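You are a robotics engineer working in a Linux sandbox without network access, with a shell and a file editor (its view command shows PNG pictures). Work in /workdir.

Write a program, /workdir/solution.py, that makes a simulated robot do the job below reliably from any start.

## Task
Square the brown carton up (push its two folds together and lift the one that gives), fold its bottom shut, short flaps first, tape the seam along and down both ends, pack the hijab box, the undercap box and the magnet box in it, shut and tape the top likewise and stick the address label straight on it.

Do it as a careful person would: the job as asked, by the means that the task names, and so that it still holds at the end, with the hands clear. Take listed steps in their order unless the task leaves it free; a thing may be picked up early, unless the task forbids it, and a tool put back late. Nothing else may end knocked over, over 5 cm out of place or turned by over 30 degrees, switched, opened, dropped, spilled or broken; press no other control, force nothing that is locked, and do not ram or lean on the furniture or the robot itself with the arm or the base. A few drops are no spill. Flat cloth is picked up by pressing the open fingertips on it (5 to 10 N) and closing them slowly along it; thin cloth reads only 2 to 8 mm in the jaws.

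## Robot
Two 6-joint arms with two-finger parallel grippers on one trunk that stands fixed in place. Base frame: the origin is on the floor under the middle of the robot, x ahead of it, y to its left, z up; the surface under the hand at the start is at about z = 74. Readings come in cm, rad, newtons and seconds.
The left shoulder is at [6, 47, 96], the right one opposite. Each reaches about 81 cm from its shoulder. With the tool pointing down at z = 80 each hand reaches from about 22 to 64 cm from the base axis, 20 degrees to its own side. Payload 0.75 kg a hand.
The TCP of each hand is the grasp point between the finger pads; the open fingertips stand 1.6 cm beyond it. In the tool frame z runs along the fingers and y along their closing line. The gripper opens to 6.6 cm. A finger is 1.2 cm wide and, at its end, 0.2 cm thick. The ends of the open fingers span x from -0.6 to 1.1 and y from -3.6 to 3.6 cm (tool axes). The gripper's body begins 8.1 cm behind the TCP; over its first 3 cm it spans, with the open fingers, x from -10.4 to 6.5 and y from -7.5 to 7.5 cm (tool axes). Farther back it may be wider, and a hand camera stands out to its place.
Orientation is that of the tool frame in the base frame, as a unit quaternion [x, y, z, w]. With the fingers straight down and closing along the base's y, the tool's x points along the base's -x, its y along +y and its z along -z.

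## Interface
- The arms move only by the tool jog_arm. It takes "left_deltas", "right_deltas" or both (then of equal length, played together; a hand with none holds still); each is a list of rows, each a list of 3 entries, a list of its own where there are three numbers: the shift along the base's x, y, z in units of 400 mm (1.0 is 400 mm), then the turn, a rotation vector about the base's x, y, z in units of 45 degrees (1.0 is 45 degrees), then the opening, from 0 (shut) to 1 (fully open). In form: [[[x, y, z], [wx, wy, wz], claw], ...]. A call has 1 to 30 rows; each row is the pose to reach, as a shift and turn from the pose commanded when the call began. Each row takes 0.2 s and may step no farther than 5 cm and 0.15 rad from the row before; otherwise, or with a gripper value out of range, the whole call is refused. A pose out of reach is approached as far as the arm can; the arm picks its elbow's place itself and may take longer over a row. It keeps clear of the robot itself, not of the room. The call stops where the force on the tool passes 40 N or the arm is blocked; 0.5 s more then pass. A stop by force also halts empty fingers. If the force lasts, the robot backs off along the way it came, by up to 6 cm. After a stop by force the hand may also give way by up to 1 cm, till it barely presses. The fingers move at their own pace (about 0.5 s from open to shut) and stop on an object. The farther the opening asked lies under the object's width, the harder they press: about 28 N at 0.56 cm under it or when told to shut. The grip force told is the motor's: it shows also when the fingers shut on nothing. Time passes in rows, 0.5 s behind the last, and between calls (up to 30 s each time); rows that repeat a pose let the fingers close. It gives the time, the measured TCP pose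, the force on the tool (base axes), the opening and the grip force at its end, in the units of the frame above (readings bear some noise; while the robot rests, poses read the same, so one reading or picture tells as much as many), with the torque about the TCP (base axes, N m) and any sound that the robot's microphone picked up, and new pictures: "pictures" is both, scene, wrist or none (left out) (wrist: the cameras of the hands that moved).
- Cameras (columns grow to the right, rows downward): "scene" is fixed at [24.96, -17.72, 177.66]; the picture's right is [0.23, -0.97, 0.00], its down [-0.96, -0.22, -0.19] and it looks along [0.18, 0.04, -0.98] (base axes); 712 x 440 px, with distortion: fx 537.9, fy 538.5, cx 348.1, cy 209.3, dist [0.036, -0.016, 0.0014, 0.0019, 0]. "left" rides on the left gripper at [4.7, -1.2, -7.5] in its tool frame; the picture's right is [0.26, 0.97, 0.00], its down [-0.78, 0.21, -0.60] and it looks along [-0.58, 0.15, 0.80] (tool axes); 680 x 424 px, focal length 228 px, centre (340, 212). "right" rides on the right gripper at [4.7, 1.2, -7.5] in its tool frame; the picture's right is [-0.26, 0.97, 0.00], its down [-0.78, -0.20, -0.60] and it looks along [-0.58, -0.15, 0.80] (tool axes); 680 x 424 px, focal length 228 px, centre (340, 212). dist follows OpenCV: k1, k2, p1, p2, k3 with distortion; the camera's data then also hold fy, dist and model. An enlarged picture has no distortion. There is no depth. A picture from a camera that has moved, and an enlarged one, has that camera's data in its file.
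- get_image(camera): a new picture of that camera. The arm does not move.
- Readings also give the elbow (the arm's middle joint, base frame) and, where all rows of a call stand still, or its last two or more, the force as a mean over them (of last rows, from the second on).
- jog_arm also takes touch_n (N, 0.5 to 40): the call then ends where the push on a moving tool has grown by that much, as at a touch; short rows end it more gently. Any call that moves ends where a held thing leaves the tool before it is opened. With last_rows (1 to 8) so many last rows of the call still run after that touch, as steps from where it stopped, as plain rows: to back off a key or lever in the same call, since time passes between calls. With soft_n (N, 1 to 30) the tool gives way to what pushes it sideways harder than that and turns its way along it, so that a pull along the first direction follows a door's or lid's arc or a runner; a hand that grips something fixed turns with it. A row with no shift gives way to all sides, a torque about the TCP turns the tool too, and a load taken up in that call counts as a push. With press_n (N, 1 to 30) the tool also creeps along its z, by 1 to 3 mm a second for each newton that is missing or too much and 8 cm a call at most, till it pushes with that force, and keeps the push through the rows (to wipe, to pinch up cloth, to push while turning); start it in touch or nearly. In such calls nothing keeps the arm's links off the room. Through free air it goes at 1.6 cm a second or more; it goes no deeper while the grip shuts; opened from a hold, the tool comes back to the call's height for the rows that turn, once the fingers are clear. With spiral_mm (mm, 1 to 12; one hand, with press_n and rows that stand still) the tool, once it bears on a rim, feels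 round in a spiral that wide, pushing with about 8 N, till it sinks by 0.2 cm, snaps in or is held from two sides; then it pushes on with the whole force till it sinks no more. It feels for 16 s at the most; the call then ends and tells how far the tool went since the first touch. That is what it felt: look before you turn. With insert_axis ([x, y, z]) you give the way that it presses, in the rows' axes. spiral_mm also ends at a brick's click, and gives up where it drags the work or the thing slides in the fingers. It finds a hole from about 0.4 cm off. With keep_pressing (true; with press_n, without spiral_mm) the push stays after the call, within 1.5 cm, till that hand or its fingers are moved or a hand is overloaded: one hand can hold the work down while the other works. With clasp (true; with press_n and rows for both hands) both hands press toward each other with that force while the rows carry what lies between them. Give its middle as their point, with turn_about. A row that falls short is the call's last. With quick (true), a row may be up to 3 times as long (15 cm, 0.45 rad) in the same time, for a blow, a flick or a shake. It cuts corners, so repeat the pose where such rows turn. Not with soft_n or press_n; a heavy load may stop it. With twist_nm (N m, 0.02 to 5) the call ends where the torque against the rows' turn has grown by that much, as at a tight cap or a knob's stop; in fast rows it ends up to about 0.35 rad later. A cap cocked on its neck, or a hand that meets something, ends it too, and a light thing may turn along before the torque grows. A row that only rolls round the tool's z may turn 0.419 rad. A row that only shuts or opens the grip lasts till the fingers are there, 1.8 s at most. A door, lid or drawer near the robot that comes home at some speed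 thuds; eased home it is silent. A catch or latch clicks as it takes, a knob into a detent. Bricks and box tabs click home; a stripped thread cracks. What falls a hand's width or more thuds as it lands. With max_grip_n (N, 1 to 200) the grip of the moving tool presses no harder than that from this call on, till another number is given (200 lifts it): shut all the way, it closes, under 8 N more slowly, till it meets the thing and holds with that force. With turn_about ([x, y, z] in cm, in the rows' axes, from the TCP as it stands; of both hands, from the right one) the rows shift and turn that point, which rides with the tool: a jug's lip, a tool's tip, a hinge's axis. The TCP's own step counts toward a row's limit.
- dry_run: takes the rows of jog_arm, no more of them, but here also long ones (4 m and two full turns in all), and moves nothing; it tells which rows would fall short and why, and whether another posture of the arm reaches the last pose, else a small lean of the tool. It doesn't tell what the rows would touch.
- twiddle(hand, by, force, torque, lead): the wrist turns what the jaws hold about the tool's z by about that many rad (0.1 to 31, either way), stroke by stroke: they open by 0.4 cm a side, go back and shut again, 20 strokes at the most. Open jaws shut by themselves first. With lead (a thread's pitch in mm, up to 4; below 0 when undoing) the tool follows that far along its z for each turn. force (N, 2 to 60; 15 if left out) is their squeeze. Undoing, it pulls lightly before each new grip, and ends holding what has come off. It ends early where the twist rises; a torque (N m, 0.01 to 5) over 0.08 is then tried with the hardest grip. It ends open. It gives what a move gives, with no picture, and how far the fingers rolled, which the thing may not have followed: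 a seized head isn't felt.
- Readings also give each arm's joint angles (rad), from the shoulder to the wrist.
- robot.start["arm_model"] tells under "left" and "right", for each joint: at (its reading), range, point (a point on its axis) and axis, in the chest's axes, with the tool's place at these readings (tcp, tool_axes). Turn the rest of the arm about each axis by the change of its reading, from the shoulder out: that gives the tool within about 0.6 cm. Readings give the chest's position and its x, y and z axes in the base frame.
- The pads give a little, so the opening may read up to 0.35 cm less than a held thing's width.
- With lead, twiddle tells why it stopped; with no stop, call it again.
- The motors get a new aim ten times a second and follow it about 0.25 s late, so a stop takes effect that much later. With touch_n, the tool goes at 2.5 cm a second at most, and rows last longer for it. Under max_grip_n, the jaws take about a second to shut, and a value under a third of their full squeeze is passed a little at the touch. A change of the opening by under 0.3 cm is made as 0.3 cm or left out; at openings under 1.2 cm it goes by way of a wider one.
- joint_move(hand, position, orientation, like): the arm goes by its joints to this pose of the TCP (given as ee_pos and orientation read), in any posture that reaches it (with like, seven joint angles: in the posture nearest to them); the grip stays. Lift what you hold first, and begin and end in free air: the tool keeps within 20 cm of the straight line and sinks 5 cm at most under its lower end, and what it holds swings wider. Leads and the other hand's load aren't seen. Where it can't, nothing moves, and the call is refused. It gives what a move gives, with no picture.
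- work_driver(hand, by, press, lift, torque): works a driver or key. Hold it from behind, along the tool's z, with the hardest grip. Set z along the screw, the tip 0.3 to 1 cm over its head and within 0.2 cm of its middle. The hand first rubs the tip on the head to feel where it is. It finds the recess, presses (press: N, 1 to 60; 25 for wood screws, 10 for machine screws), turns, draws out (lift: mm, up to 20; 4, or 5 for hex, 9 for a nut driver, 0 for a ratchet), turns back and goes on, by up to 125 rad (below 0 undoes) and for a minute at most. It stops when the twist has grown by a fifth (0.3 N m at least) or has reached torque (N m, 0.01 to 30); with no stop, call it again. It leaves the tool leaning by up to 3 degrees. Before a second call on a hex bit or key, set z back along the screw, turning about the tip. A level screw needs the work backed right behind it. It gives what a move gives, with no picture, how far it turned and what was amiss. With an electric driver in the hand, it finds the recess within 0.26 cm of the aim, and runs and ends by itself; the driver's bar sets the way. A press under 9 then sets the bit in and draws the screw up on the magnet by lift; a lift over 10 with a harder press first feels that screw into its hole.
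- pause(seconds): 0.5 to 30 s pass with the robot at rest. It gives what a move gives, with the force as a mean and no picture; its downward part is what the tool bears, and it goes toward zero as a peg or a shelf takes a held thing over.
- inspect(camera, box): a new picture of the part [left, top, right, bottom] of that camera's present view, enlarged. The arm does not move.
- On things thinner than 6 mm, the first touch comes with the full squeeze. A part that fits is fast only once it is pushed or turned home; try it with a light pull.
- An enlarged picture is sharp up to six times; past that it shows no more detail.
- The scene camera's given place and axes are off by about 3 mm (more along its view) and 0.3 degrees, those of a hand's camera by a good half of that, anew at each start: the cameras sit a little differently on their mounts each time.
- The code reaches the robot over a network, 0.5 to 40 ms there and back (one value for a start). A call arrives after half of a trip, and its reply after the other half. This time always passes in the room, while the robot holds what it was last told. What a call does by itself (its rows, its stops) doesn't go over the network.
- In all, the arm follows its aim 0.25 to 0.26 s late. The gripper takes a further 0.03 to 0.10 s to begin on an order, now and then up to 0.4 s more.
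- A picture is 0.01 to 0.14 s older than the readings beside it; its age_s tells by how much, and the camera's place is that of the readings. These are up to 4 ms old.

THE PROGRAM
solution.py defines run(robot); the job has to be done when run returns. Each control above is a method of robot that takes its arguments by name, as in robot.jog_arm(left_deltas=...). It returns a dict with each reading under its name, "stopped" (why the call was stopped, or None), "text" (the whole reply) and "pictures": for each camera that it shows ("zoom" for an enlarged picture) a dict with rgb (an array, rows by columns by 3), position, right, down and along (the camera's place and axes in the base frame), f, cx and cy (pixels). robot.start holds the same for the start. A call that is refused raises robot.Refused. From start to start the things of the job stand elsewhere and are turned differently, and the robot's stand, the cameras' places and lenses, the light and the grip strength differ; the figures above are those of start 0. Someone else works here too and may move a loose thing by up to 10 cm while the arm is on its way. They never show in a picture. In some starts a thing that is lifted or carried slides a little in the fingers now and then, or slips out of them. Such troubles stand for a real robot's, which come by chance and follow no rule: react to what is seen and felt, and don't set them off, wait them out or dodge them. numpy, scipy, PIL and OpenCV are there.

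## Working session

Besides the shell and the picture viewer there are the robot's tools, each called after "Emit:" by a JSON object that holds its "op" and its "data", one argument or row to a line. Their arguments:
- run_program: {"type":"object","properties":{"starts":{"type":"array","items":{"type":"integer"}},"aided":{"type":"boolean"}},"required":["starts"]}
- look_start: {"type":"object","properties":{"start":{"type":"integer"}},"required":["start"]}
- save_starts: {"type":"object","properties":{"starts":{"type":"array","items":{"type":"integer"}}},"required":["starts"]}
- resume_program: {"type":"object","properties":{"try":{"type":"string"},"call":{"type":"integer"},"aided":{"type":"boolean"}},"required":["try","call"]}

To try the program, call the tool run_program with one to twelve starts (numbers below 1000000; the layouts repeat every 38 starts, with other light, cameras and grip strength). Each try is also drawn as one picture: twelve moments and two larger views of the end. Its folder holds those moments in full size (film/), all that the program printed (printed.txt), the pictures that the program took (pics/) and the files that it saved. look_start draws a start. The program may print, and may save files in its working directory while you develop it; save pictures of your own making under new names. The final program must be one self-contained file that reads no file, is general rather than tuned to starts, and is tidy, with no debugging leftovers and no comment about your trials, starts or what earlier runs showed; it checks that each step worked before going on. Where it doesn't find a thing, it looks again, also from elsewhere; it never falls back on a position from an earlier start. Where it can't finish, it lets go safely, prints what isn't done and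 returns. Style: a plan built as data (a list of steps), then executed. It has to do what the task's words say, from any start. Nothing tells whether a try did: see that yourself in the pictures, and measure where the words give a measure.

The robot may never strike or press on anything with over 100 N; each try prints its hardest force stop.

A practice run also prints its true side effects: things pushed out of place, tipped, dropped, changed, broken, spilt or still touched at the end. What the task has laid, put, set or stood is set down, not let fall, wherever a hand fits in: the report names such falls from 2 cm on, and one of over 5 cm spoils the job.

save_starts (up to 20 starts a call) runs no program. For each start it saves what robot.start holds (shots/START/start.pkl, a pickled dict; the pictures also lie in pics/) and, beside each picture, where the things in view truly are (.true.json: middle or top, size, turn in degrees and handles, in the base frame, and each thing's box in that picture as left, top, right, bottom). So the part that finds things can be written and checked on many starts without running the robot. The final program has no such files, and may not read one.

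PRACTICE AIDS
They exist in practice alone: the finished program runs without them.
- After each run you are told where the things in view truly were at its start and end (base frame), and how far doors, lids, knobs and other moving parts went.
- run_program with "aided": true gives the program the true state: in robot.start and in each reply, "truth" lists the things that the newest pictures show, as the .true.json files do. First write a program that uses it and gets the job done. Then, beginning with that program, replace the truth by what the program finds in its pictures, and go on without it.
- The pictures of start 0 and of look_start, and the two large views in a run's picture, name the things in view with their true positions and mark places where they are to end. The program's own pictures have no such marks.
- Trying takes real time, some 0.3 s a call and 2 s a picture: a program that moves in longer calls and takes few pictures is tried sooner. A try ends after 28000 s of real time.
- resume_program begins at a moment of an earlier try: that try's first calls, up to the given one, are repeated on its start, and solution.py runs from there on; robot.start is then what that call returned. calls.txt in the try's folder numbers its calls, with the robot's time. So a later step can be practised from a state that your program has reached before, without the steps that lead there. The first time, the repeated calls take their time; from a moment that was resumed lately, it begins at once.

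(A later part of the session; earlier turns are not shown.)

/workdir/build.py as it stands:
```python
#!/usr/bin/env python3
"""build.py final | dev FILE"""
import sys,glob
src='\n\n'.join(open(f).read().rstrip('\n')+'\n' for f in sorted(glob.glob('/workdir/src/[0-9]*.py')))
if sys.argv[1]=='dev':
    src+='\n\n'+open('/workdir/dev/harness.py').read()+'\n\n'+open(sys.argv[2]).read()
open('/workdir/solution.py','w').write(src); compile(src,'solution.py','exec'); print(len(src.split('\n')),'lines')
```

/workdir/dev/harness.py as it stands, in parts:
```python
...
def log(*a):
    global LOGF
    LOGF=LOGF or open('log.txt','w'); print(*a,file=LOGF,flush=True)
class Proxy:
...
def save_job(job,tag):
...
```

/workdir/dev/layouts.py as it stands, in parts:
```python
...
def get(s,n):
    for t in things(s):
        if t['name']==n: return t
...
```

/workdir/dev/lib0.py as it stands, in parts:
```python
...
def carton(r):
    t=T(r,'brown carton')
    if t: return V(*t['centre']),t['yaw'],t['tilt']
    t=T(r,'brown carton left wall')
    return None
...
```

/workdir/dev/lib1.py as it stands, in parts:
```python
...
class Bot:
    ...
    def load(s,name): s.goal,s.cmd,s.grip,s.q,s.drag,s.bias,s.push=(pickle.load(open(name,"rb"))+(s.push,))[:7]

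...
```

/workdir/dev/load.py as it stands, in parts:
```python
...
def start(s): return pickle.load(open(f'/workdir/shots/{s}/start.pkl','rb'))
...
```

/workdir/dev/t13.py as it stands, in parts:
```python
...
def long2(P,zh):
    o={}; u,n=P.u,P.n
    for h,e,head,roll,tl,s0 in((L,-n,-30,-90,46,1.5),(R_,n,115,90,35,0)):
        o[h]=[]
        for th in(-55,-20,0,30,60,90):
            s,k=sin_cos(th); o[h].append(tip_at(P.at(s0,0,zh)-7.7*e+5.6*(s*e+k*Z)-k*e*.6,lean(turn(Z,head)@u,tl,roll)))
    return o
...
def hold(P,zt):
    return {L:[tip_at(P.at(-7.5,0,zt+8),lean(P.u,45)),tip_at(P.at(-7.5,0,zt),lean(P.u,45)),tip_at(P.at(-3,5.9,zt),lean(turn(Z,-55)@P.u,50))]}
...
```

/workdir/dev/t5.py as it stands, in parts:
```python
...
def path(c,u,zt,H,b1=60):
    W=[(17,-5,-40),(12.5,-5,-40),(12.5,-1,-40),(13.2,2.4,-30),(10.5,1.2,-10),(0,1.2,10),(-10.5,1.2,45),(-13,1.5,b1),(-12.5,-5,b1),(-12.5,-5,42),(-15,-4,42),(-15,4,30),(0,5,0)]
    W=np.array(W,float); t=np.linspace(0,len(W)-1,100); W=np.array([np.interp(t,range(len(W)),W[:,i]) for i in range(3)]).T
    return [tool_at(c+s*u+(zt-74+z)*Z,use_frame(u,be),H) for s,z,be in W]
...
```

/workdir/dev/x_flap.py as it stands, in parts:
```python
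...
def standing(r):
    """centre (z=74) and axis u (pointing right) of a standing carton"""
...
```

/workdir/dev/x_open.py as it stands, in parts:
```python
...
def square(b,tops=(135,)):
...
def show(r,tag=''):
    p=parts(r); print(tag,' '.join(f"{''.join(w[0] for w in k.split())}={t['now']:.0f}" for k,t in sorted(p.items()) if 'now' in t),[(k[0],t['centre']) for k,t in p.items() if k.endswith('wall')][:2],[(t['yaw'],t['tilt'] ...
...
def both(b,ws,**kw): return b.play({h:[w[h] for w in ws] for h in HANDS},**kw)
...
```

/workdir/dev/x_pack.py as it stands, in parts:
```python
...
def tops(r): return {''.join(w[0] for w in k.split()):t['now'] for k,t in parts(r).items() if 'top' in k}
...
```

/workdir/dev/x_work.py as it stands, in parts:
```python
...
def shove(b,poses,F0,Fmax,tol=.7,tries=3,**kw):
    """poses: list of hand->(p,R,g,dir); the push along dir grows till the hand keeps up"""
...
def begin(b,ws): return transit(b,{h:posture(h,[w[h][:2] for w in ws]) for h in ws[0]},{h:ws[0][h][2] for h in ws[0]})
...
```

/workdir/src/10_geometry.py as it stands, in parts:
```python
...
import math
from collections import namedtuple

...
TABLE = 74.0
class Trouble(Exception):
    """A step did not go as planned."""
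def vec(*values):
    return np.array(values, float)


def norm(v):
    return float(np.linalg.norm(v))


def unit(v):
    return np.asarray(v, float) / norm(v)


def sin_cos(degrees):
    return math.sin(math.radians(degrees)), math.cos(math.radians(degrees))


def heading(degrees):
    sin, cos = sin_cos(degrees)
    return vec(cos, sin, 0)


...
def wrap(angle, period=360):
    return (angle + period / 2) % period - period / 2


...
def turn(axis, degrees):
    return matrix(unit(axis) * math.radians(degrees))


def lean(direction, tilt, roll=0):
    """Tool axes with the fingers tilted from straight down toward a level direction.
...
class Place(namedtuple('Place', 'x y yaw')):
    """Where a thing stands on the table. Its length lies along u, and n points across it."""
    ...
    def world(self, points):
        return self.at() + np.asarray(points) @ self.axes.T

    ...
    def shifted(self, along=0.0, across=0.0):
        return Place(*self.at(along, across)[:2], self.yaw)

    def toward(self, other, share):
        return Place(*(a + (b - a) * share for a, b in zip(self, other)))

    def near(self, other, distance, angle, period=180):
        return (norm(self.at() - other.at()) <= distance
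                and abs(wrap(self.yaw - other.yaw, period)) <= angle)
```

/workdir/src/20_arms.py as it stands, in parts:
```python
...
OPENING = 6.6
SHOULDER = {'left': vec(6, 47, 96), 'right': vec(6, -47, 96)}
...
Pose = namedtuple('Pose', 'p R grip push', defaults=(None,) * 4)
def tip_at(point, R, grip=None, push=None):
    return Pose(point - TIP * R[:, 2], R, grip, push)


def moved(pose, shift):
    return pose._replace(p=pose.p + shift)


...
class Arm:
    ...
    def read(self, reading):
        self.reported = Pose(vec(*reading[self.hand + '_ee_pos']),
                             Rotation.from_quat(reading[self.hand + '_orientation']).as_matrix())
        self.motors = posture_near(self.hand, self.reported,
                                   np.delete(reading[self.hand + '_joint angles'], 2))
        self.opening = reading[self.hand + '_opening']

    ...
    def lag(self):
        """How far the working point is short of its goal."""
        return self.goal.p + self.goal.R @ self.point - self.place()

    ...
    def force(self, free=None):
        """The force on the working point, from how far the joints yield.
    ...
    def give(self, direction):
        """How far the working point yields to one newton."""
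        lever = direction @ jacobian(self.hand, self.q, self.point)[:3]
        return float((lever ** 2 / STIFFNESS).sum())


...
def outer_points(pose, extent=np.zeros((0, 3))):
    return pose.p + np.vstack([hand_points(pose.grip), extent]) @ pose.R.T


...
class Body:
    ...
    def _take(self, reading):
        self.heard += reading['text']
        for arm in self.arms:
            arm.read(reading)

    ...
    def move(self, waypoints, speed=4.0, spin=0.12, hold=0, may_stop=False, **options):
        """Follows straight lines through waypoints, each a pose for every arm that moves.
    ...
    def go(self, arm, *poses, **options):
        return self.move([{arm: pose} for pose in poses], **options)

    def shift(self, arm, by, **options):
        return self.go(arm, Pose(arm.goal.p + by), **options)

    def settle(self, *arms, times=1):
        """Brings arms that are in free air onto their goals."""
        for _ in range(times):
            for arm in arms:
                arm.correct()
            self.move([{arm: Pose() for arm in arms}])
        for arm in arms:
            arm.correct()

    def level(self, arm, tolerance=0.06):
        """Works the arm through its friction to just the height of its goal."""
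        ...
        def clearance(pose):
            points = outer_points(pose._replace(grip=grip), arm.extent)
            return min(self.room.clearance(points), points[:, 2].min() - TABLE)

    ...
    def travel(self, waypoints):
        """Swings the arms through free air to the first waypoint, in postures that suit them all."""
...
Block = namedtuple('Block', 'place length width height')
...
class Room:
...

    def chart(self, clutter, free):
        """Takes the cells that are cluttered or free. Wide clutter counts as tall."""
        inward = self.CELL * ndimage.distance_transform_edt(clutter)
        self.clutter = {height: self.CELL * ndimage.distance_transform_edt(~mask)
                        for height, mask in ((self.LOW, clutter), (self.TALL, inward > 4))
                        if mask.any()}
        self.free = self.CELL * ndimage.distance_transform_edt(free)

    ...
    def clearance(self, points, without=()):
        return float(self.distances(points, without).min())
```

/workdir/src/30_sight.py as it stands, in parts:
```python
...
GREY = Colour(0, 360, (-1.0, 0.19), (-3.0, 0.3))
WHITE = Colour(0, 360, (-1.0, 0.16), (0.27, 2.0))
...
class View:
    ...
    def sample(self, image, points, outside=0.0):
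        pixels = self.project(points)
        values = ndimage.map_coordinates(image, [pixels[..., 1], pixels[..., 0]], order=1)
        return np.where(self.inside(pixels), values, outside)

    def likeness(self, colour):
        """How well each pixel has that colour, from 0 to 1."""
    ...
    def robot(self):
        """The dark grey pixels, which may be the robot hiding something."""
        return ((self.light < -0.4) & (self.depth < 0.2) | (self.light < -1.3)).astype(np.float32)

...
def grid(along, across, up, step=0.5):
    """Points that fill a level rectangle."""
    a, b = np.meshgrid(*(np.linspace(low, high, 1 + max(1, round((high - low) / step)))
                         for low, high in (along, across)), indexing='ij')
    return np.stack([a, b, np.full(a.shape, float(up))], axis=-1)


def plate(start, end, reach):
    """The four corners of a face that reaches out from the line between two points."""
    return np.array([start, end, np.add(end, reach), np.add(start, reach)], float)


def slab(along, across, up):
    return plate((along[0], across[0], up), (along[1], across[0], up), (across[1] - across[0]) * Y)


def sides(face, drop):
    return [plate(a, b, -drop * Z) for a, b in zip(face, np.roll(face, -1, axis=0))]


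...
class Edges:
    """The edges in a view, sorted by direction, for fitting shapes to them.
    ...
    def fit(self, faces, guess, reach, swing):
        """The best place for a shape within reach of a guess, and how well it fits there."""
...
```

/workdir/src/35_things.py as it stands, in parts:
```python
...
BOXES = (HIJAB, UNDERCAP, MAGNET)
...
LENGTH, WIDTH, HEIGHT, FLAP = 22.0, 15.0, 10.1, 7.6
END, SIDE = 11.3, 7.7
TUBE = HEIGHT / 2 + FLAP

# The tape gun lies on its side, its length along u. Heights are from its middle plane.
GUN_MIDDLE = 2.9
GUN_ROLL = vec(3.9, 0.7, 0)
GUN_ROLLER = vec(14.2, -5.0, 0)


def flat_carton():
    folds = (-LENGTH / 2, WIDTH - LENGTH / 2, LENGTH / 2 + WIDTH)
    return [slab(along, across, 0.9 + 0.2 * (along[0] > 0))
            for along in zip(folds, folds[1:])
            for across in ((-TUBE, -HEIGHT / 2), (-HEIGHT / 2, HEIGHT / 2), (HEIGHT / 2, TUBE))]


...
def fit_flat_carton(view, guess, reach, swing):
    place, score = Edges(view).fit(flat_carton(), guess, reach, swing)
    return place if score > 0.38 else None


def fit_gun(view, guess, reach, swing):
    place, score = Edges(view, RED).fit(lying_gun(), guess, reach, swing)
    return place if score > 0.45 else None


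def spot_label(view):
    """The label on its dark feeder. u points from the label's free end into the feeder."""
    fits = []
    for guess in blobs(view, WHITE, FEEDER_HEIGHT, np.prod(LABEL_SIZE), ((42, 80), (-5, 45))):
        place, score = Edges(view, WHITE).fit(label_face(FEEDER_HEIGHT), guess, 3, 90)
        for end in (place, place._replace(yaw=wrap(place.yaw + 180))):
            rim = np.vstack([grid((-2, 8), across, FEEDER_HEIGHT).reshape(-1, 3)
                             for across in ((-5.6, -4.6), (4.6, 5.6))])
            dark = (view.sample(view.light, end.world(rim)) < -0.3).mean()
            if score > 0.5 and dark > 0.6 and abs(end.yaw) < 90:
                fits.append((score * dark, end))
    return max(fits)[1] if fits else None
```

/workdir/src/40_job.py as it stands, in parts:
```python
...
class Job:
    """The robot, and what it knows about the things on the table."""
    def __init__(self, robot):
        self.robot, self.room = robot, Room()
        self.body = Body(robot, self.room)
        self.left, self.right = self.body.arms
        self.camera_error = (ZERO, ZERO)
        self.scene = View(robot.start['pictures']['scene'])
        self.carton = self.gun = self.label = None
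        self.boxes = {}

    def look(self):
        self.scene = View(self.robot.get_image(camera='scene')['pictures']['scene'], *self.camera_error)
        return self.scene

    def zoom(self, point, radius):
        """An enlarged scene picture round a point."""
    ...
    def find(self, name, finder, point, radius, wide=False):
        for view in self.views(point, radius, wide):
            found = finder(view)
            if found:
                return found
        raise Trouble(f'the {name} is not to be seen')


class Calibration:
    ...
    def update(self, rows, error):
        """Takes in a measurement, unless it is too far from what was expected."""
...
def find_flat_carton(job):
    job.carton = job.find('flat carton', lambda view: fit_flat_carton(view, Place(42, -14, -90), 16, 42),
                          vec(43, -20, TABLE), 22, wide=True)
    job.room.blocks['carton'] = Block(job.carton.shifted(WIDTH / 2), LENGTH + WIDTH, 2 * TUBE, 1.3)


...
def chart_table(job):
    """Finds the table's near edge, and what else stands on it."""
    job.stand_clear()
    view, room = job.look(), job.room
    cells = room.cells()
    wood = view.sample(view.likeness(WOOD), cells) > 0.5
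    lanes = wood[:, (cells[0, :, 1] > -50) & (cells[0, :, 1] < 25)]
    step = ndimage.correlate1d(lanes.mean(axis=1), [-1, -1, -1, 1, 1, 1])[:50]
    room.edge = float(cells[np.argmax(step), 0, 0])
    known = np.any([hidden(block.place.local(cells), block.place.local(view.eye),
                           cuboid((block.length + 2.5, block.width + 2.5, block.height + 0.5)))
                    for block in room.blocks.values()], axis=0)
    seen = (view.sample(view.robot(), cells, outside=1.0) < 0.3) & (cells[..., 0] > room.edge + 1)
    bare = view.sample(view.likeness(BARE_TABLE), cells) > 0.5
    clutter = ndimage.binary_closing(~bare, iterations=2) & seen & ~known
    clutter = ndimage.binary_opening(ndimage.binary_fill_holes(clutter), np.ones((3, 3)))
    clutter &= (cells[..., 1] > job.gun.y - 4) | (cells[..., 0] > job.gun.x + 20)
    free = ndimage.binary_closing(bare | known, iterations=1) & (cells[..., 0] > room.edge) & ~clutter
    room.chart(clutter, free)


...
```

```bash
cd /workdir; cat > solution.py <<'E'
import sys; sys.path.insert(0,'/workdir/dev')
from x_pack import *
def run(robot):
    robot.start.update(robot.pause(seconds=.5))
    b=Bot(robot); b.load('/workdir/runs/064_start22/state.pkl')
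    c,u=standing(look(b)); zh=84.25; print(c,u)
    A=[up(long2(c,u,zh,-20),4.5*Z),long2(c,u,zh,-20)]
    begin(b,A+[long2(c,u,zh,90)]); both(b,A[1:],free=True); b.settle()
    both(b,[long2(c,u,zh,-3)],speed=1.5)
    for t in (12,26,40,55,70,82,90):
        shove(b,[long2(c,u,zh,t,1)],4.5,10,speed=1.5); print(t,tops(look(b)))
    b.last=b.r.pause(seconds=10)
    both(b,[long2(c,u,zh,t) for t in range(80,29,-10)],speed=1.5); print(tops(look(b)),standing(look(b)))
E
```

```text
(no output)
```

Emit:
{"op": "resume_program", "data": {
  "try": "064_start22",
  "call": 301,
  "aided": true
}}

```text
start 22: the program ran to its end; ended at 674 s after 26 calls; force stops 0; side effects: swap carton back top is still touched; picture: runs/071_start22/film.png
truly, at the start (base frame, cm): brown carton middle [38.6, -7.2, 74.2], turned -85.0 degrees; hijab box middle [48.9, 30.0, 75.9], turned -92.0 degrees; brown carton inside top [34.2, -7.5, 81.8], turned -85.0 degrees; undercap box middle [47.6, 11.6, 75.7], turned 17.0 degrees; magnet box middle [34.1, 22.8, 75.3], turned -104.0 degrees; address label middle [60.0, 24.3, 81.5], turned -60.0 degrees; rung bracket middle [38.3, 40.5, 76.1], turned -90.0 degrees; brown carton left bottom flap middle [29.9, -4.4, 74.8], turned to 0.0 degrees (shut 90.0, open 0.0); brown carton front bottom flap middle [29.8, -7.9, 74.2], turned to 0.0 degrees (shut 90.0, open 0.0); rung bracket middle [44.1, 40.5, 76.1], turned -86.0 degrees; brown carton left wall middle [38.4, -3.7, 74.8], turned to 2.0 degrees (shut 90.0, open 0.0); rung bracket middle [32.5, 40.5, 76.1], turned -94.0 degrees; rung bracket middle [49.9, 40.5, 76.1], turned -94.0 degrees; brown carton back bottom flap middle [31.0, -22.8, 75.1], turned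 to 0.0 degrees (shut 90.0, open 0.0); brown carton back wall middle [39.9, -22.1, 75.1], turned to 178.0 degrees (shut 90.0, open 0.0); rung middle [46.5, 45.7, 75.9], turned 0.0 degrees
truly, at the end (base frame, cm): brown carton middle [53.4, -9.7, 79.2], turned -92.0 degrees; hijab box middle [48.9, 30.0, 75.9], turned -92.0 degrees; undercap box middle [47.6, 11.6, 75.7], turned 17.0 degrees; magnet box middle [34.1, 22.8, 75.3], turned -104.0 degrees; address label middle [60.0, 24.3, 81.5], turned -60.0 degrees; brown carton back top flap middle [38.2, -8.5, 88.2], turned to 1.5 degrees (shut 90.0, open 0.0); brown carton left top flap middle [45.9, -1.7, 84.6], turned to 79.6 degrees (shut 90.0, open 0.0); brown carton back wall middle [38.0, -8.5, 79.3], turned to 87.9 degrees (shut 90.0, open 0.0); brown carton front top flap middle [53.3, -9.7, 88.1], turned to 1.0 degrees (shut 90.0, open 0.0); brown carton right top flap middle [45.6, -16.5, 84.3], turned to 84.2 degrees (shut 90.0, open 0.0); brown carton back bottom flap middle [41.8, -8.7, 74.2], turned to 89.8 degrees (shut 90.0, open 0.0); brown carton left wall middle [46.2, 2.0, 79.3], turned to 92.1 degrees (shut 90.0, open 0.0); brown carton right wall middle [45.2, -20.3, 79.3], turned to 92.1 degrees (shut 90.0, open 0.0); brown carton right bottom flap middle [45.5, -16.5, 74.7], turned to 90.9 degrees (shut 90.0, open 0.0); brown carton front bottom flap middle [49.5, -9.6, 74.2], turned to 89.8 degrees (shut 90.0, open 0.0); leaflet middle [74.5, -7.7, 87.3], turned -99.0 degrees
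truly, parts that move: brown carton left bottom flap turns from 90 (shut) to 0 (open) degrees: 0 at the start, 0 to 92.9 on the way, 91.9 at the end; brown carton front bottom flap turns from 90 (shut) to 0 (open) degrees: 0 at the start, 0 to 90.3 on the way, 89.8 at the end; brown carton left wall turns from 90 (shut) to 0 (open) degrees: 2 at the start, 2 to 92.1 on the way, 92.1 at the end; brown carton back bottom flap turns from 90 (shut) to 0 (open) degrees: 0 at the start, 0 to 90.2 on the way, 89.8 at the end; brown carton back wall turns from 90 (shut) to 0 (open) degrees: 178 at the start, 87.9 to 178 on the way, 87.9 at the end; brown carton right top flap turns from 90 (shut) to 0 (open) degrees: 0 at the start, 0 to 141.1 on the way, 84.2 at the end; brown carton left top flap turns from 90 (shut) to 0 (open) degrees: 1.2 at the start, 1.2 to 133.9 on the way, 79.6 at the end; brown carton right wall turns from 90 (shut) to 0 (open) degrees: 92.1 at the start, 92.1 to 92.1 on the way, 92.1 at the end
 s22
   WARN left [0.71 1.21 0.2  0.78 1.55 0.25] -2.7
   REACH left hand out of reach, approached as far as the arm can: row 1 (row 1: joint 2 at its end (1 is at the shoulder); short by 3.2 cm and 0.017 rad)
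   WARN left [0.71 1.21 0.2  0.78 1.56 0.27] -1.1
   REACH left hand out of reach, approached as far as the arm can: row 1 (row 1: the arm is stretched; short by 1.6 cm and 0.017 rad)
   WARN left [0.72 1.22 0.2  0.78 1.55 0.26] -1.1
   REACH left hand out of reach, approached as far as the arm can: row 1 (row 1: the arm is stretched; short by 1.5 cm and 0.017 rad)
12 {'btf': -0.5, 'ftf': 1.1, 'ltf': 79.9, 'rtf': 84.6}
   WARN left [0.72 1.22 0.2  0.78 1.54 0.26] -0.9
   REACH left hand out of reach, approached as far as the arm can: row 1 (row 1: joint 2 at its end (1 is at the shoulder); short by 1.4 cm and 0.017 rad)
26 {'btf': 0.5, 'ftf': 1.0, 'ltf': 79.8, 'rtf': 84.6}
   WARN left [0.72 1.22 0.2  0.78 1.54 0.27] -0.7
   REACH left hand out of reach, approached as far as the arm can: row 1 (row 1: joint 2 at its end (1 is at the shoulder); short by 1.3 cm and 0.017 rad)
40 {'btf': 0.9, 'ftf': 1.0, 'ltf': 79.8, 'rtf': 84.5}
   WARN left [0.73 1.23 0.2  0.78 1.54 0.27] -0.5
   REACH left hand out of reach, approached as far as the arm can: row 1 (row 1: joint 2 at its end (1 is at the shoulder); short by 0.9 cm and 0.017 rad)
55 {'btf': 1.2, 'ltf': 79.7, 'ftf': 1.0, 'rtf': 84.5}
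   WARN left [0.74 1.22 0.2  0.77 1.52 0.26] -0.4
   REACH left hand out of reach, approached as far as the arm can: row 1 (row 1: joint 2 at its end (1 is at the shoulder); short by 0.9 cm and 0.017 rad)
70 {'btf': 1.7, 'ltf': 79.7, 'ftf': 1.0, 'rtf': 84.4}
   WARN left [0.75 1.24 0.2  0.77 1.51 0.26] -0.3
   REACH left hand out of reach, approached as far as the arm can: row 2 (row 2: joint 2 at its end (1 is at the shoulder); short by 1.6 cm and 0.017 rad)
82 {'btf': 1.6, 'ltf': 79.6, 'ftf': 1.0, 'rtf': 84.3}
   WARN left [0.76 1.26 0.2  0.77 1.48 0.26] -0.4
   REACH left hand out of reach, approached as far as the arm can: row 1 (row 1: joint 2 at its end (1 is at the shoulder); short by 0.9 cm and 0.0 rad)
90 {'btf': 1.5, 'ltf': 79.6, 'ftf': 1.0, 'rtf': 84.3}
   WARN left [0.77 1.26 0.2  0.76 1.46 0.26] -0.5
   REACH left hand out of reach, approached as far as the arm can: row 1 (row 1: joint 2 at its end (1 is at the shoulder); short by 1.0 cm and 0.0 rad)
{'btf': 1.5, 'ltf': 79.6, 'ftf': 1.0, 'rtf': 84.2} (array([45.75, -9.1 , 74.  ]), array([-0.04, -1.  , -0.  ]))
```

```bash
cd /workdir; python - <<'E'
import re
p='src/35_things.py'; s=open(p).read()
s=s.replace("""            dark = (view.sample(view.light, end.world(rim)) < -0.3).mean()
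""","""            dark = (view.sample(view.likeness(GREY), end.world(rim)) > 0.5).mean()
""")
s=s.replace("""TUBE = HEIGHT / 2 + FLAP
""","""TUBE = HEIGHT / 2 + FLAP
BANDS = ((-TUBE, -HEIGHT / 2), (-HEIGHT / 2, HEIGHT / 2), (HEIGHT / 2, TUBE))

# The height of the long flaps' hinges as the carton stands on its open top flaps or on its bottom.
BOTTOM_UP, UPRIGHT = 17.65, 10.45

# How far each upper flap is folded in from upright.
Flaps = namedtuple('Flaps', 'near right far left')
OPEN, SHORT_FOLDED = Flaps(0, 0, 0, 0), Flaps(0, 85, 0, 85)
AJAR, SHUT = Flaps(50, 85, 50, 85), Flaps(90, 90, 90, 90)
""")
s=s.replace("""            for along in zip(folds, folds[1:])
            for across in ((-TUBE, -HEIGHT / 2), (-HEIGHT / 2, HEIGHT / 2), (HEIGHT / 2, TUBE))]
""","""            for along in zip(folds, folds[1:]) for across in BANDS]


def lying_carton(angle):
    \"\"\"The carton on a long wall, with its short walls raised by that angle.\"\"\"
    sin, cos = sin_cos(angle)
    side = (WIDTH + 0.2) * vec(cos, 0, sin)
    left, right = vec(0.1 - END, 0, 0.2), vec(END - 0.1, 0, 0.2)
    folds = (left, right, right + side, left + side, left)
    return [plate(a + low * Y, b + low * Y, (high - low) * Y)
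            for a, b in zip(folds, folds[1:]) for low, high in BANDS]


def standing_carton(rim, flaps):
    hinges = slab((-END, END), (-SIDE, SIDE), rim)
    faces = sides(hinges, HEIGHT)
    if rim == BOTTOM_UP:
        faces += sides(hinges - HEIGHT * Z, FLAP)
    for a, b, angle, drop in zip(hinges, np.roll(hinges, -1, axis=0), flaps, (0, 0.35, 0, 0.35)):
        sin, cos = sin_cos(angle)
        if not drop or min(flaps.near, flaps.far) < 80:
            reach = FLAP * (sin * np.cross(Z, unit(b - a)) + cos * Z)
            faces.append(plate(a - drop * Z, b - drop * Z, reach))
    return faces
""")
s=s.replace("""def fit_gun(view""","""def fit_lying_carton(view, guess, reach, angles):
    \"\"\"The place of the lying carton and the angle of its short walls, or None.\"\"\"
    edges, angle, place = Edges(view), angles[len(angles) // 2], guess
    for _ in range(2):
        angle = max(angles, key=lambda angle: edges.score(lying_carton(angle), place, slack=3))
        place, score = edges.fit(lying_carton(angle), place, reach, 12)
        reach = 1
    return (place, angle) if score > 0.38 else None


def fit_standing_carton(view, rim, guess, flaps, reach):
    \"\"\"The place of the standing carton and the angles of its flaps, or None.\"\"\"
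    edges = Edges(view)
    place, _ = edges.fit(standing_carton(rim, flaps), guess, reach, 3 * reach)
    for name in ('near', 'far', 'right', 'left'):
        options = [flaps] + [flaps._replace(**{name: angle}) for angle in range(-90, 91, 6)]
        flaps = max(options, key=lambda option: edges.score(standing_carton(rim, option), place, 2))
    place, score = edges.fit(standing_carton(rim, flaps), place, 1, 4)
    return (place, flaps) if score > 0.38 else None


def fit_gun(view""")
open(p,'w').write(s)

p='src/20_arms.py'; s=open(p).read()
s=s.replace('''    def chart(self, clutter, free):
        """Takes the cells that are cluttered or free. Wide clutter counts as tall."""
        inward = self.CELL * ndimage.distance_transform_edt(clutter)
        self.clutter = {height: self.CELL * ndimage.distance_transform_edt(~mask)
                        for height, mask in ((self.LOW, clutter), (self.TALL, inward > 4))
                        if mask.any()}
''','''    def chart(self, low, tall, free):
        """Takes the cells that hold low or tall clutter, and those that are free."""
        self.clutter = {height: self.CELL * ndimage.distance_transform_edt(~mask)
                        for height, mask in ((self.LOW, low), (self.TALL, tall)) if mask.any()}
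''')
s=s.replace('''    def heard(''','''    def heard(''')
s=s.replace('''    def settle(self, *arms, times=1):''','''    def wait(self, seconds):
        self._take(self.robot.pause(seconds=seconds))

    def settle(self, *arms, times=1):''')
open(p,'w').write(s)

p='src/40_job.py'; s=open(p).read()
s=s.replace('''    room.chart(clutter, free)
''','''    sheets = ndimage.binary_closing(view.sample(view.likeness(WHITE), cells) > 0.5, iterations=3)
    room.chart(clutter, ndimage.binary_opening(sheets & clutter, iterations=6), free)
''')
s=s.replace('''        self.carton = self.gun = self.label = None
''','''        self.carton = self.gun = self.label = self.rim = self.flaps = None
''')
open(p,'w').write(s)
E
cat > src/50_carton.py <<'E'
# --------------------------------------------------------------------------------------------
# Making up the carton
# --------------------------------------------------------------------------------------------

SQUARE_ANGLES = range(60, 121, 3)


def each_side(job, pose):
    """A waypoint for both hands: pose is given 1 for the left hand and -1 for the right."""
    return {job.left: pose(1), job.right: pose(-1)}


def lifted(waypoint, height):
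    return {arm: moved(pose, height * Z) for arm, pose in waypoint.items()}


def note_carton(job, place, height):
    job.carton = place
    job.room.blocks['carton'] = Block(place, 2 * END, 2 * (SIDE if job.rim else TUBE), height)


def find_lying_carton(job):
    place, angle = job.find('squared carton', lambda view: fit_lying_carton(
        view, job.carton, 8, SQUARE_ANGLES), job.carton.at(up=8), 19)
    note_carton(job, place, WIDTH + 0.5)
    return angle


def find_carton(job, expected=None, reach=8):
    """Finds the standing carton and how its flaps stand."""
    flaps = expected or job.flaps
    place, job.flaps = job.find('carton', lambda view: fit_standing_carton(
        view, job.rim, job.carton, flaps, reach), job.carton.at(up=job.rim - 3), 18)
    note_carton(job, place, job.rim + FLAP * max(sin_cos(angle)[1] for angle in job.flaps))


def squaring_poses(job, place):
    """The left fingers as a stop at one fold, and a right finger behind the other."""
    stop, lifter = lean(place.u, 36, -90), lean(-place.u, 20, 90)
    lower_finger = 0.3 * OPENING * lifter[:, 1] * np.sign(lifter[2, 1])
    return {job.left: tip_at(place.at(-LENGTH / 2 - 1, -1), stop, 0),
            job.right: tip_at(place.at(LENGTH / 2 + WIDTH + 1.2, -1) + lower_finger, lifter, 0.6)}


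def clasp(job, place, up, roll, tilt, skew=0, gap=0.0, squeeze=0.0):
    """Both hands with their fingertips on the carton's ends, rolled about its length.

    Tilt raises the wrists while the fingers lie level, and skew swings them while they are upright.
    """
    def pose(side):
        way, (sin, cos) = side * place.u, sin_cos(roll)
        R = turn(-place.u, roll) @ lean(way, 90 - tilt * cos - side * skew * sin)
        return tip_at(place.at(up=up) - (END + 0.05 + gap) * way, R, 0.6, squeeze * way)

    return each_side(job, pose)


def flat_points(place):
    along = (-LENGTH / 2, LENGTH / 2 + WIDTH)
    return place.world(grid(along, (-TUBE, TUBE), 1, 1.5).reshape(-1, 3))


def hands_points(waypoints):
    return np.vstack([outer_points(pose) for waypoint in waypoints for pose in waypoint.values()])


def squaring_points(job, place):
    """The low points that the carton and the hands take up while it is squared and picked up."""
    hands = [squaring_poses(job, place)] + [clasp(job, place, 8.3, 0, 8, gap=gap) for gap in (0, 2)]
    return np.vstack([flat_points(place), hands_points(hands)])


def squaring_place(job):
    movable = ['carton'] + [box.name for box in BOXES]
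    places = [Place(max(40.0, job.room.edge + 9), y, -90) for y in (-14, -16, -12, -10, -8, -6)]
    return max(places, key=lambda place:
               min(2.0, job.room.clearance(squaring_points(job, place), movable)))


def standing_place(job):
    return Place(max(40.0, job.room.edge + 7.5), -6.5, -52)


def slide_flat_carton(job):
    """Slides the flat carton under the right fingertips to where both hands can work on it."""
    body, arm, goal = job.body, job.right, squaring_place(job)

    def pose(place, up, push=0):
        return tip_at(place.at(WIDTH / 2, 0, up), lean(-place.u, 15), 1, -push * Z)

    for _ in range(4):
        find_flat_carton(job)
        start = job.carton
        if start.near(goal, 1.2, 3):
            return
        body.reach(arm, pose(start, 5), pose(goal, 1))
        body.settle(arm)
        seen = fit_flat_carton(job.look(), start, 2, 5)
        if seen and seen.near(start, 1, 3):
            body.go(arm, pose(start, 1.1), pose(start, 1.1, 7), speed=1)
            body.go(arm, pose(goal, 1.1, 7), speed=1, spin=0.05)
            body.go(arm, pose(goal, 1.1), pose(goal, 8), speed=2)
    raise Trouble('the flat carton does not slide into place')


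def raise_fold(job, finger_height):
    """Pushes the two folds together and lifts the right one half way.

    Gives the finger's pose along the fold's arc, or None if the carton stayed flat.
    """
    body, left, right, u = job.body, job.left, job.right, job.carton.u
    down = squaring_poses(job, job.carton)
    body.travel([lifted(down, 7), down])
    body.move([lifted(down, 1.5)])
    body.settle(left, right)
    seen = fit_flat_carton(job.look(), job.carton, 2, 5)
    if not seen or not seen.near(job.carton, 0.6, 2):
        body.move([lifted(down, 8)])
        return None
    body.move([lifted(down, -0.6)], speed=0.6)
    body.move([{left: Pose(left.pose.p - 0.3 * Z), right: Pose(right.pose.p + finger_height * Z)}],
              speed=0.7)
    for _ in range(3):
        body.shift(right, -0.65 * u)
        body.level(right)
    body.shift(right, -1.8 * u, speed=0.7)
    hinge = right.pose.p - WIDTH * u - 0.52 * Z

    def arc(angle, inward, ahead=0.0):
        sin, cos = sin_cos(angle)
        return Pose(hinge + (WIDTH - inward) * (cos * u + sin * Z) - ahead * u)

    body.go(right, arc(14, 1.8), arc(14, 0, 4), speed=0.6)
    body.go(right, arc(25, 2.8, 0.5), arc(40, 2.2, 0.5), arc(55, 1.6, 0.5), speed=1.2)
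    seen = fit_lying_carton(job.zoom(job.carton.at(4, 0, 6), 22), job.carton, 2, range(2, 80, 4))
    if seen and seen[1] > 30:
        return arc
    body.go(right, arc(40, 1), arc(20, 0), arc(10, -1), arc(10, -3), speed=1.2)
    body.move([lifted(down, 8)], speed=2)
    return None


def square_up(job):
    """Opens the flat carton, and holds it bent past square so that it stays square."""
    body, left, right = job.body, job.left, job.right
    for finger_height in (0.88, 0.8, 0.96, 0.88, 0.72, 1.04):
        slide_flat_carton(job)
        arc = raise_fold(job, finger_height)
        if arc:
            break
    else:
        raise Trouble('the flat carton does not open')
    stop, u = left.goal.p, job.carton.u
    body.go(right, arc(65, 1.4, 0.5), arc(75, 1.3, 0.5), arc(86, 1.3, 0.5), speed=1.2)
    body.go(left, Pose(stop - 2 * u + Z), Pose(stop - 14 * u + 14 * Z))
    body.go(right, *(arc(angle, 1.3) for angle in range(94, 135, 4)), speed=1.5)
    body.wait(30)
    body.go(right, *(arc(angle, 0) for angle in range(130, 89, -10)), arc(85, -1.5), arc(80, -6),
            speed=1.5)
    note_carton(job, job.carton, WIDTH + 0.5)
    if abs(find_lying_carton(job) - 90) > 13:
        raise Trouble('the carton does not stay square')


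def take_carton(job, hold, onward):
    """Brings both hands to the carton's ends and squeezes it. Gives the squeeze to ask for."""
    body, wanted = job.body, 7.0
    path = [lifted(hold(gap=5), 16), lifted(hold(gap=3), 2), hold(gap=2)]
    body.travel(path + onward)
    body.move(path[1:])
    body.settle(job.left, job.right)
    body.move([hold()], speed=1)
    squeeze = wanted
    for _ in range(4):
        body.move([hold(squeeze=squeeze)], speed=1)
        missing = wanted - (job.right.force() - job.left.force()) @ job.carton.u / 2
        squeeze = float(np.clip(squeeze + 1.1 * missing, 0, wanted + 6))
        if abs(missing) < 1:
            return squeeze
    body.move(path[::-1], speed=2)
    raise Trouble('the hands do not get hold of the carton')


def set_carton_down(job, hold, squeeze):
    job.body.move([lifted(hold(squeeze=squeeze), 2)], speed=1.5)
    job.body.move([hold(squeeze=squeeze), hold(), hold(gap=3)], speed=1)
    job.body.move([lifted(hold(gap=5), 18)], speed=3)


def stand_bottom_up(job):
    """Lifts the squared carton by its ends and stands it on its open top flaps."""
    start, goal = job.carton, standing_place(job)
    over = goal._replace(yaw=start.yaw)

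    def carry(squeeze):
        return ([clasp(job, place, 17, 0, 8, squeeze=squeeze) for place in (start, over)]
                + [clasp(job, over, 17, roll, 8, squeeze=squeeze) for roll in range(10, 91, 10)]
                + [clasp(job, over.toward(goal, share), 17, 90, 8, 20 * share, squeeze=squeeze)
                   for share in np.linspace(0.1, 1, 10)])

    squeeze = take_carton(job, partial(clasp, job, start.shifted(0, -1), 8.0, 0, 8), carry(0))
    job.body.move(carry(squeeze), speed=2)
    set_carton_down(job, partial(clasp, job, goal, TUBE + 0.6, 90, 8, 20), squeeze)
    job.rim, job.flaps = BOTTOM_UP, OPEN
    note_carton(job, goal, 2 * TUBE)
    find_carton(job)


def turn_over(job):
    """Lifts the carton by its ends and turns it from its top flaps onto its taped bottom."""
    find_carton(job)
    start, goal = job.carton, standing_place(job)

    def carry(squeeze):
        return [clasp(job, start.toward(goal, 1 - roll / 180), 17.5, roll, 20, 10, squeeze=squeeze)
                for roll in range(180, -1, -10)]

    squeeze = take_carton(job, partial(clasp, job, start, 11.6, 180, 20), carry(0))
    job.body.move(carry(squeeze), speed=2)
    set_carton_down(job, partial(clasp, job, goal, 5.0, 0, 20), squeeze)
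    job.rim, job.flaps = UPRIGHT, OPEN
    note_carton(job, goal, UPRIGHT + FLAP)
    find_carton(job)


def fold_short_flaps(job, angle=147):
    """Folds both short flaps in and pinches each against its wall, so that they stay down."""
    body, place, hinge = job.body, job.carton, job.rim - 0.35

    def at(inward, up, push_in=0, push_down=0, grip=1.0):
        def pose(side):
            way = side * place.u
            R = turn(np.cross(way, Z), 8 * (side > 0)) @ lean(place.n, 20)
            return tip_at(place.at(0, 3, hinge + up) + (inward - END + 0.2) * way, R, grip,
                          push_in * way - push_down * Z)
        return each_side(job, pose)

    body.travel([at(-7, 10), at(1.4, -2.8)])
    body.move([at(-7, 6)])
    body.settle(job.left, job.right)
    body.move([at(-4.5, 5.7), at(-3.4, 5.5, 2), at(-1, 4.5, 2, 2), at(1, 2.7, 1, 3),
               at(1.6, 0.5, 0, 3), at(1.4, -2.8, 0, 3)], speed=1.5)
    spans = {arm: min(OPENING, 0.55 + (TABLE + hinge + 0.4 - arm.place()[2])
                      * math.tan(math.radians(180 - angle))) for arm in body.arms}
    body.move([{arm: at(span / 2 - 0.2, -2.8, 0, 2, 1 + (span / OPENING - 1) * share)[arm]
                for arm, span in spans.items()} for share in (0.3, 0.6, 1)], hold=4, may_stop=True)
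    body.wait(10)
    body.move([at(1.2, -2.8)], hold=2, may_stop=True)
    body.move([at(1.2, 2), at(-5, 11)], speed=2)
    find_carton(job, SHORT_FOLDED)
    if min(job.flaps.left, job.flaps.right) < 60:
        raise Trouble('the short flaps do not stay down')


def on_long_flaps(job, angle, outside=0.6):
    """The shut fingers of both hands on the long flaps, and the ways in which they push."""
    place, (sin, cos) = job.carton, sin_cos(angle)

    def pose(side):
        inward = -side * place.n
        along, way = sin * inward + cos * Z, cos * inward - sin * Z
        swing, tilt, offset = (-30, 46, 1.5) if side > 0 else (115, 35, 0)
        tip = place.at(offset, 0, job.rim) - SIDE * inward + 5.6 * along - outside * cos * inward
        return tip_at(tip + 0.15 * sin * Z, lean(heading(place.yaw + swing), tilt, -90 * side), 0, way)

    return each_side(job, pose)


def pushing(waypoint, forces):
    return {arm: pose._replace(push=forces.get(arm, 0) * pose.push) for arm, pose in waypoint.items()}


def fold_long_flaps(job):
    """Folds both long flaps at once, pushing as hard as it takes to keep up with them."""
    body, first = job.body, min(job.flaps.near, job.flaps.far, 0)

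    def beside(angle):
        return pushing(on_long_flaps(job, angle), {})

    body.travel([lifted(beside(first - 20), 5), beside(first - 20), beside(0), beside(90)])
    body.move([beside(first - 20)])
    body.settle(job.left, job.right)
    body.move([beside(first - 3)], speed=1.5)
    forces = dict.fromkeys(body.arms, 4.5)
    for angle in np.linspace(first + 12, 90, math.ceil((92 - first) / 14)):
        waypoint = on_long_flaps(job, angle)
        for _ in range(3):
            body.move([pushing(waypoint, forces)], speed=1.5)
            lags = {arm: arm.lag() @ pose.push for arm, pose in waypoint.items()}
            for arm, pose in waypoint.items():
                more = np.clip(0.7 * lags[arm] / arm.give(pose.push), -2.5, 2.5)
                forces[arm] = float(np.clip(forces[arm] + more, 0, 10))
            if max(lags.values()) < 0.7:
                break
    body.wait(10)
    body.move([beside(angle) for angle in range(80, 19, -10)] + [lifted(beside(20), 5)], speed=1.5)
    find_carton(job, AJAR)
    if max(lags.values()) > 1.5 or min(job.flaps.near, job.flaps.far) < 30:
        raise Trouble('the long flaps do not fold down')
E
sed -i 's/^from collections import namedtuple/from collections import namedtuple\nfrom functools import partial/' src/10_geometry.py
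cat >> dev/harness.py <<'E'

def truth_carton(job):
    o={t['name'][13:] or 'front wall':t for t in job.robot.newest if t['name'].startswith('brown') and 'centre' in t}
    ang={''.join(w[0] for w in k.split()):round(t['now']) for k,t in o.items() if 'now' in t}
    P=None; f=o.get('front wall')
    if f and f['centre'][2]<75: P=Place(*f['centre'][:2],f['yaw'])
    elif f and job.carton:
        yaw=job.carton.yaw+wrap(f['yaw']-job.carton.yaw,180); c=vec(*f['centre']); n=heading(yaw+90)
        P=Place(*(c+n*7.55*np.sign((job.carton.at()-c)@n))[:2],yaw)
    return P,ang,f and (f['centre'][2],f['tilt'])
def spy(name,show):
    f=globals()[name]
    def g(*a,**k):
        t=time.time(); r=f(*a,**k); log('  ',name,show(r,*a),f'{time.time()-t:.1f}s'); return r
    g.__name__=name; globals()[name]=g
JOB=[None]
def rnd(x): return None if x is None else np.round(np.array(x,float),1).tolist()
def keep(kind,view,**k):
    job=JOB[0]; os.makedirs('views',exist_ok=True)
    pickle.dump(dict(kind=kind,rgb=view.rgb,eye=view.eye,axes=view.axes,focal=view.focal,centre=view.centre,lens=view.lens,balance=view.balance,truth=job.robot.newest,**k),open(f'views/{job.robot.calls:04d}_{kind}.pkl','wb'))
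def spies(job):
    JOB[0]=job
    def tc(): P,a,z=truth_carton(job); return f'TRUE {rnd(P)} {a} {z}'
    def flat(r,view,*a): return f'{rnd(r)} TRUE {rnd(truth_carton(job)[0])}'
    def lying(r,view,guess,reach,angles): keep('lying',view,guess=tuple(guess),reach=reach,angles=list(angles),true=rnd(truth_carton(job)[0])); return f'{r and (rnd(r[0]),r[1])} {tc()}'
    def standing(r,view,rim,guess,flaps,reach): keep('standing',view,rim=rim,guess=tuple(guess),flaps=tuple(flaps),reach=reach,true=rnd(truth_carton(job)[0])); return f'{r and (rnd(r[0]),tuple(r[1]))} {tc()}'
    spy('fit_flat_carton',flat); spy('fit_lying_carton',lying); spy('fit_standing_carton',standing)
def steps(job,*fs):
    for f in fs:
        name=getattr(f,'__name__',None) or f.func.__name__
        log('>>',name,f'call {job.robot.calls} t={job.robot.time:.0f}')
        try: f(job)
        except Exception as e:
            log(traceback.format_exc()[-700:]); print('FAILED',name,repr(e)); save_job(job,'fail'); return False
        save_job(job,f'{job.robot.calls}')
    return True
E
cat > dev/r3.py <<'E'
def run(robot):
    job=Job(Proxy(robot)); spies(job)
    steps(job,survey,square_up,stand_bottom_up,partial(fold_short_flaps,angle=135),fold_long_flaps)
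E
python build.py dev dev/r3.py
```

```text
1605 lines
```

Emit:
{"op": "run_program", "data": {
  "starts": [22],
  "aided": true
}}

```text
start 22: the program ran to its end; ended at 142 s after 89 calls; force stops 0; side effects: none; picture: runs/072_start22/film.png
truly, at the start (base frame, cm): brown carton middle [38.6, -7.2, 74.2], turned -85.0 degrees; hijab box middle [48.9, 30.0, 75.9], turned -92.0 degrees; brown carton inside top [34.2, -7.5, 81.8], turned -85.0 degrees; undercap box middle [47.6, 11.6, 75.7], turned 17.0 degrees; magnet box middle [34.1, 22.8, 75.3], turned -104.0 degrees; address label middle [60.0, 24.3, 81.5], turned -60.0 degrees; rung bracket middle [38.3, 40.5, 76.1], turned -90.0 degrees; brown carton left bottom flap middle [29.9, -4.4, 74.8], turned to 0.0 degrees (shut 90.0, open 0.0); brown carton front bottom flap middle [29.8, -7.9, 74.2], turned to 0.0 degrees (shut 90.0, open 0.0); rung bracket middle [44.1, 40.5, 76.1], turned -86.0 degrees; brown carton left wall middle [38.4, -3.7, 74.8], turned to 2.0 degrees (shut 90.0, open 0.0); rung bracket middle [32.5, 40.5, 76.1], turned -94.0 degrees; rung bracket middle [49.9, 40.5, 76.1], turned -94.0 degrees; brown carton back bottom flap middle [31.0, -22.8, 75.1], turned to 0.0 degrees (shut 90.0, open 0.0); brown carton back wall middle [39.9, -22.1, 75.1], turned to 178.0 degrees (shut 90.0, open 0.0); rung middle [46.5, 45.7, 75.9], turned 0.0 degrees
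truly, at the end (base frame, cm): brown carton middle [38.7, -13.8, 74.2], turned -83.0 degrees; hijab box middle [48.9, 30.0, 75.9], turned -92.0 degrees; brown carton inside top [34.2, -14.3, 81.8], turned -83.0 degrees; undercap box middle [47.6, 11.6, 75.7], turned 17.0 degrees; magnet box middle [34.1, 22.8, 75.3], turned -104.0 degrees; address label middle [60.0, 24.3, 81.5], turned -60.0 degrees; brown carton back wall middle [40.4, -28.7, 75.1], turned to 178.0 degrees (shut 90.0, open 0.0); brown carton back top flap middle [49.3, -27.6, 75.1], turned to 0.0 degrees (shut 90.0, open 0.0); brown carton back bottom flap middle [31.6, -29.7, 75.1], turned to 0.0 degrees (shut 90.0, open 0.0); brown carton left wall middle [38.3, -10.3, 74.8], turned to 2.0 degrees (shut 90.0, open 0.0); brown carton front top flap middle [47.5, -12.7, 74.2], turned to 0.0 degrees (shut 90.0, open 0.0); brown carton front bottom flap middle [29.9, -14.8, 74.2], turned to 0.1 degrees (shut 90.0, open 0.0); brown carton left top flap middle [46.7, -9.3, 74.8], turned to 0.0 degrees (shut 90.0, open 0.0); brown carton left bottom flap middle [29.8, -11.3, 74.8], turned to 0.0 degrees (shut 90.0, open 0.0); rung bracket middle [32.5, 40.5, 76.1], turned -94.0 degrees; red tape gun middle [59.9, -46.1, 76.9], turned 10.0 degrees
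truly, parts that move: brown carton left bottom flap turns from 90 (shut) to 0 (open) degrees: 0 at the start, 0 to 0 on the way, 0 at the end; brown carton front bottom flap turns from 90 (shut) to 0 (open) degrees: 0 at the start, 0 to 0.1 on the way, 0.1 at the end; brown carton left wall turns from 90 (shut) to 0 (open) degrees: 2 at the start, 2 to 2 on the way, 2 at the end; brown carton back bottom flap turns from 90 (shut) to 0 (open) degrees: 0 at the start, 0 to 0 on the way, 0 at the end; brown carton back wall turns from 90 (shut) to 0 (open) degrees: 178 at the start, 178 to 178 on the way, 178 at the end; brown carton back top flap turns from 90 (shut) to 0 (open) degrees: 0 at the start, 0 to 0 on the way, 0 at the end; brown carton left top flap turns from 90 (shut) to 0 (open) degrees: 0 at the start, 0 to 0 on the way, 0 at the end; brown carton front top flap turns from 90 (shut) to 0 (open) degrees: 0 at the start, 0 to 0 on the way, 0 at the end
FAILED square_up Trouble('the flat carton does not slide into place')
```

```bash
cd /workdir; cat $(ls -d runs/* | tail -1)/log.txt | cut -c1-260
```

```text
>> survey call 0 t=0
   fit_flat_carton [38.8, -7.4, -85.5] TRUE [38.6, -7.2, -85.0] 2.7s
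== saved 57 call 57 t=88
>> square_up call 57 t=88
   fit_flat_carton [38.7, -7.4, -85.2] TRUE [38.6, -7.2, -85.0] 2.4s
   fit_flat_carton [38.8, -7.4, -86.0] TRUE [38.6, -7.2, -85.0] 0.2s
   fit_flat_carton [38.1, -12.3, -79.3] TRUE [38.0, -12.4, -79.0] 2.5s
   fit_flat_carton [38.1, -12.6, -79.6] TRUE [38.0, -12.4, -79.0] 0.2s
   fit_flat_carton [38.2, -13.4, -79.4] TRUE [37.9, -13.2, -79.0] 2.3s
   fit_flat_carton [38.1, -13.6, -79.5] TRUE [37.9, -13.2, -79.0] 0.2s
   fit_flat_carton [38.2, -13.1, -79.6] TRUE [38.1, -13.3, -80.0] 2.4s
   fit_flat_carton [38.1, -13.0, -80.4] TRUE [38.1, -13.3, -80.0] 0.2s
Traceback (most recent call last):
  File "solution.py", line 1595, in steps
    try: f(job)
         ~^^^^^
  File "solution.py", line 1366, in square_up
    slide_flat_carton(job)
    ~~~~~~~~~~~~~~~~~^^^^^
  File "solution.py", line 1322, in slide_flat_carton
    raise Trouble('the flat carton does not slide into place')
<run_path>.Trouble: the flat carton does not slide into place

== saved fail call 89 t=142
```

```bash
cd /workdir/dev; python - <<'E'
from load import *
for s in range(38):
    t=get(s,'brown carton'); g=get(s,'red tape gun'); L=get(s,'address label')
    if t:
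        P=Place(*t['centre'][:2],t['yaw'])
        print(s,tuple(round(x) for x in P),'Ldist',round(norm((P.at(-4)-SHOULDER['left'])[:2])),'gun',g and (round(g['centre'][0]),round(g['centre'][1]),g['yaw']),end=' | ' if s%2==0 else '\n')
    else: print(s,None,end=' | ')
E
```

```text
0 (46, -25, -86) Ldist 79 gun None | 1 (48, -6, -75) Ldist 63 gun None
2 (37, -14, -84) Ldist 65 gun None | 3 (44, -16, -90) Ldist 70 gun None
4 (46, -7, -78) Ldist 63 gun None | 5 None | 6 (44, -18, -94) Ldist 72 gun None | 7 (36, -13, -75) Ldist 63 gun None
8 (46, -12, -109) Ldist 69 gun None | 9 (44, -10, -90) Ldist 66 gun None
10 (39, -12, -86) Ldist 64 gun None | 11 (42, -7, -58) Ldist 61 gun None
12 (43, -14, -113) Ldist 69 gun None | 13 (39, -13, -82) Ldist 65 gun None
14 (50, -20, -71) Ldist 77 gun None | 15 None | 16 (44, -25, -90) Ldist 78 gun None | 17 (38, -8, -91) Ldist 61 gun None
18 (45, -11, -105) Ldist 68 gun None | 19 (37, -12, -87) Ldist 63 gun None
20 (48, -13, -94) Ldist 70 gun None | 21 (48, -11, -87) Ldist 68 gun None
22 (39, -7, -85) Ldist 60 gun None | 23 (45, -19, -74) Ldist 72 gun None
24 (51, -21, -86) Ldist 78 gun None | 25 (34, -24, -82) Ldist 72 gun None
26 (49, -8, -80) Ldist 66 gun (55, -40, 15.0) | 27 None | 28 (42, -12, -60) Ldist 65 gun None | 29 None | 30 (40, -10, -80) Ldist 62 gun None | 31 None | 32 (33, -23, -85) Ldist 71 gun None | 33 (44, -10, -90) Ldist 66 gun None
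34 (47, -12, -128) Ldist 71 gun None | 35 (39, -21, -79) Ldist 71 gun None
36 None | 37 (44, -30, -102) Ldist 82 gun None
```

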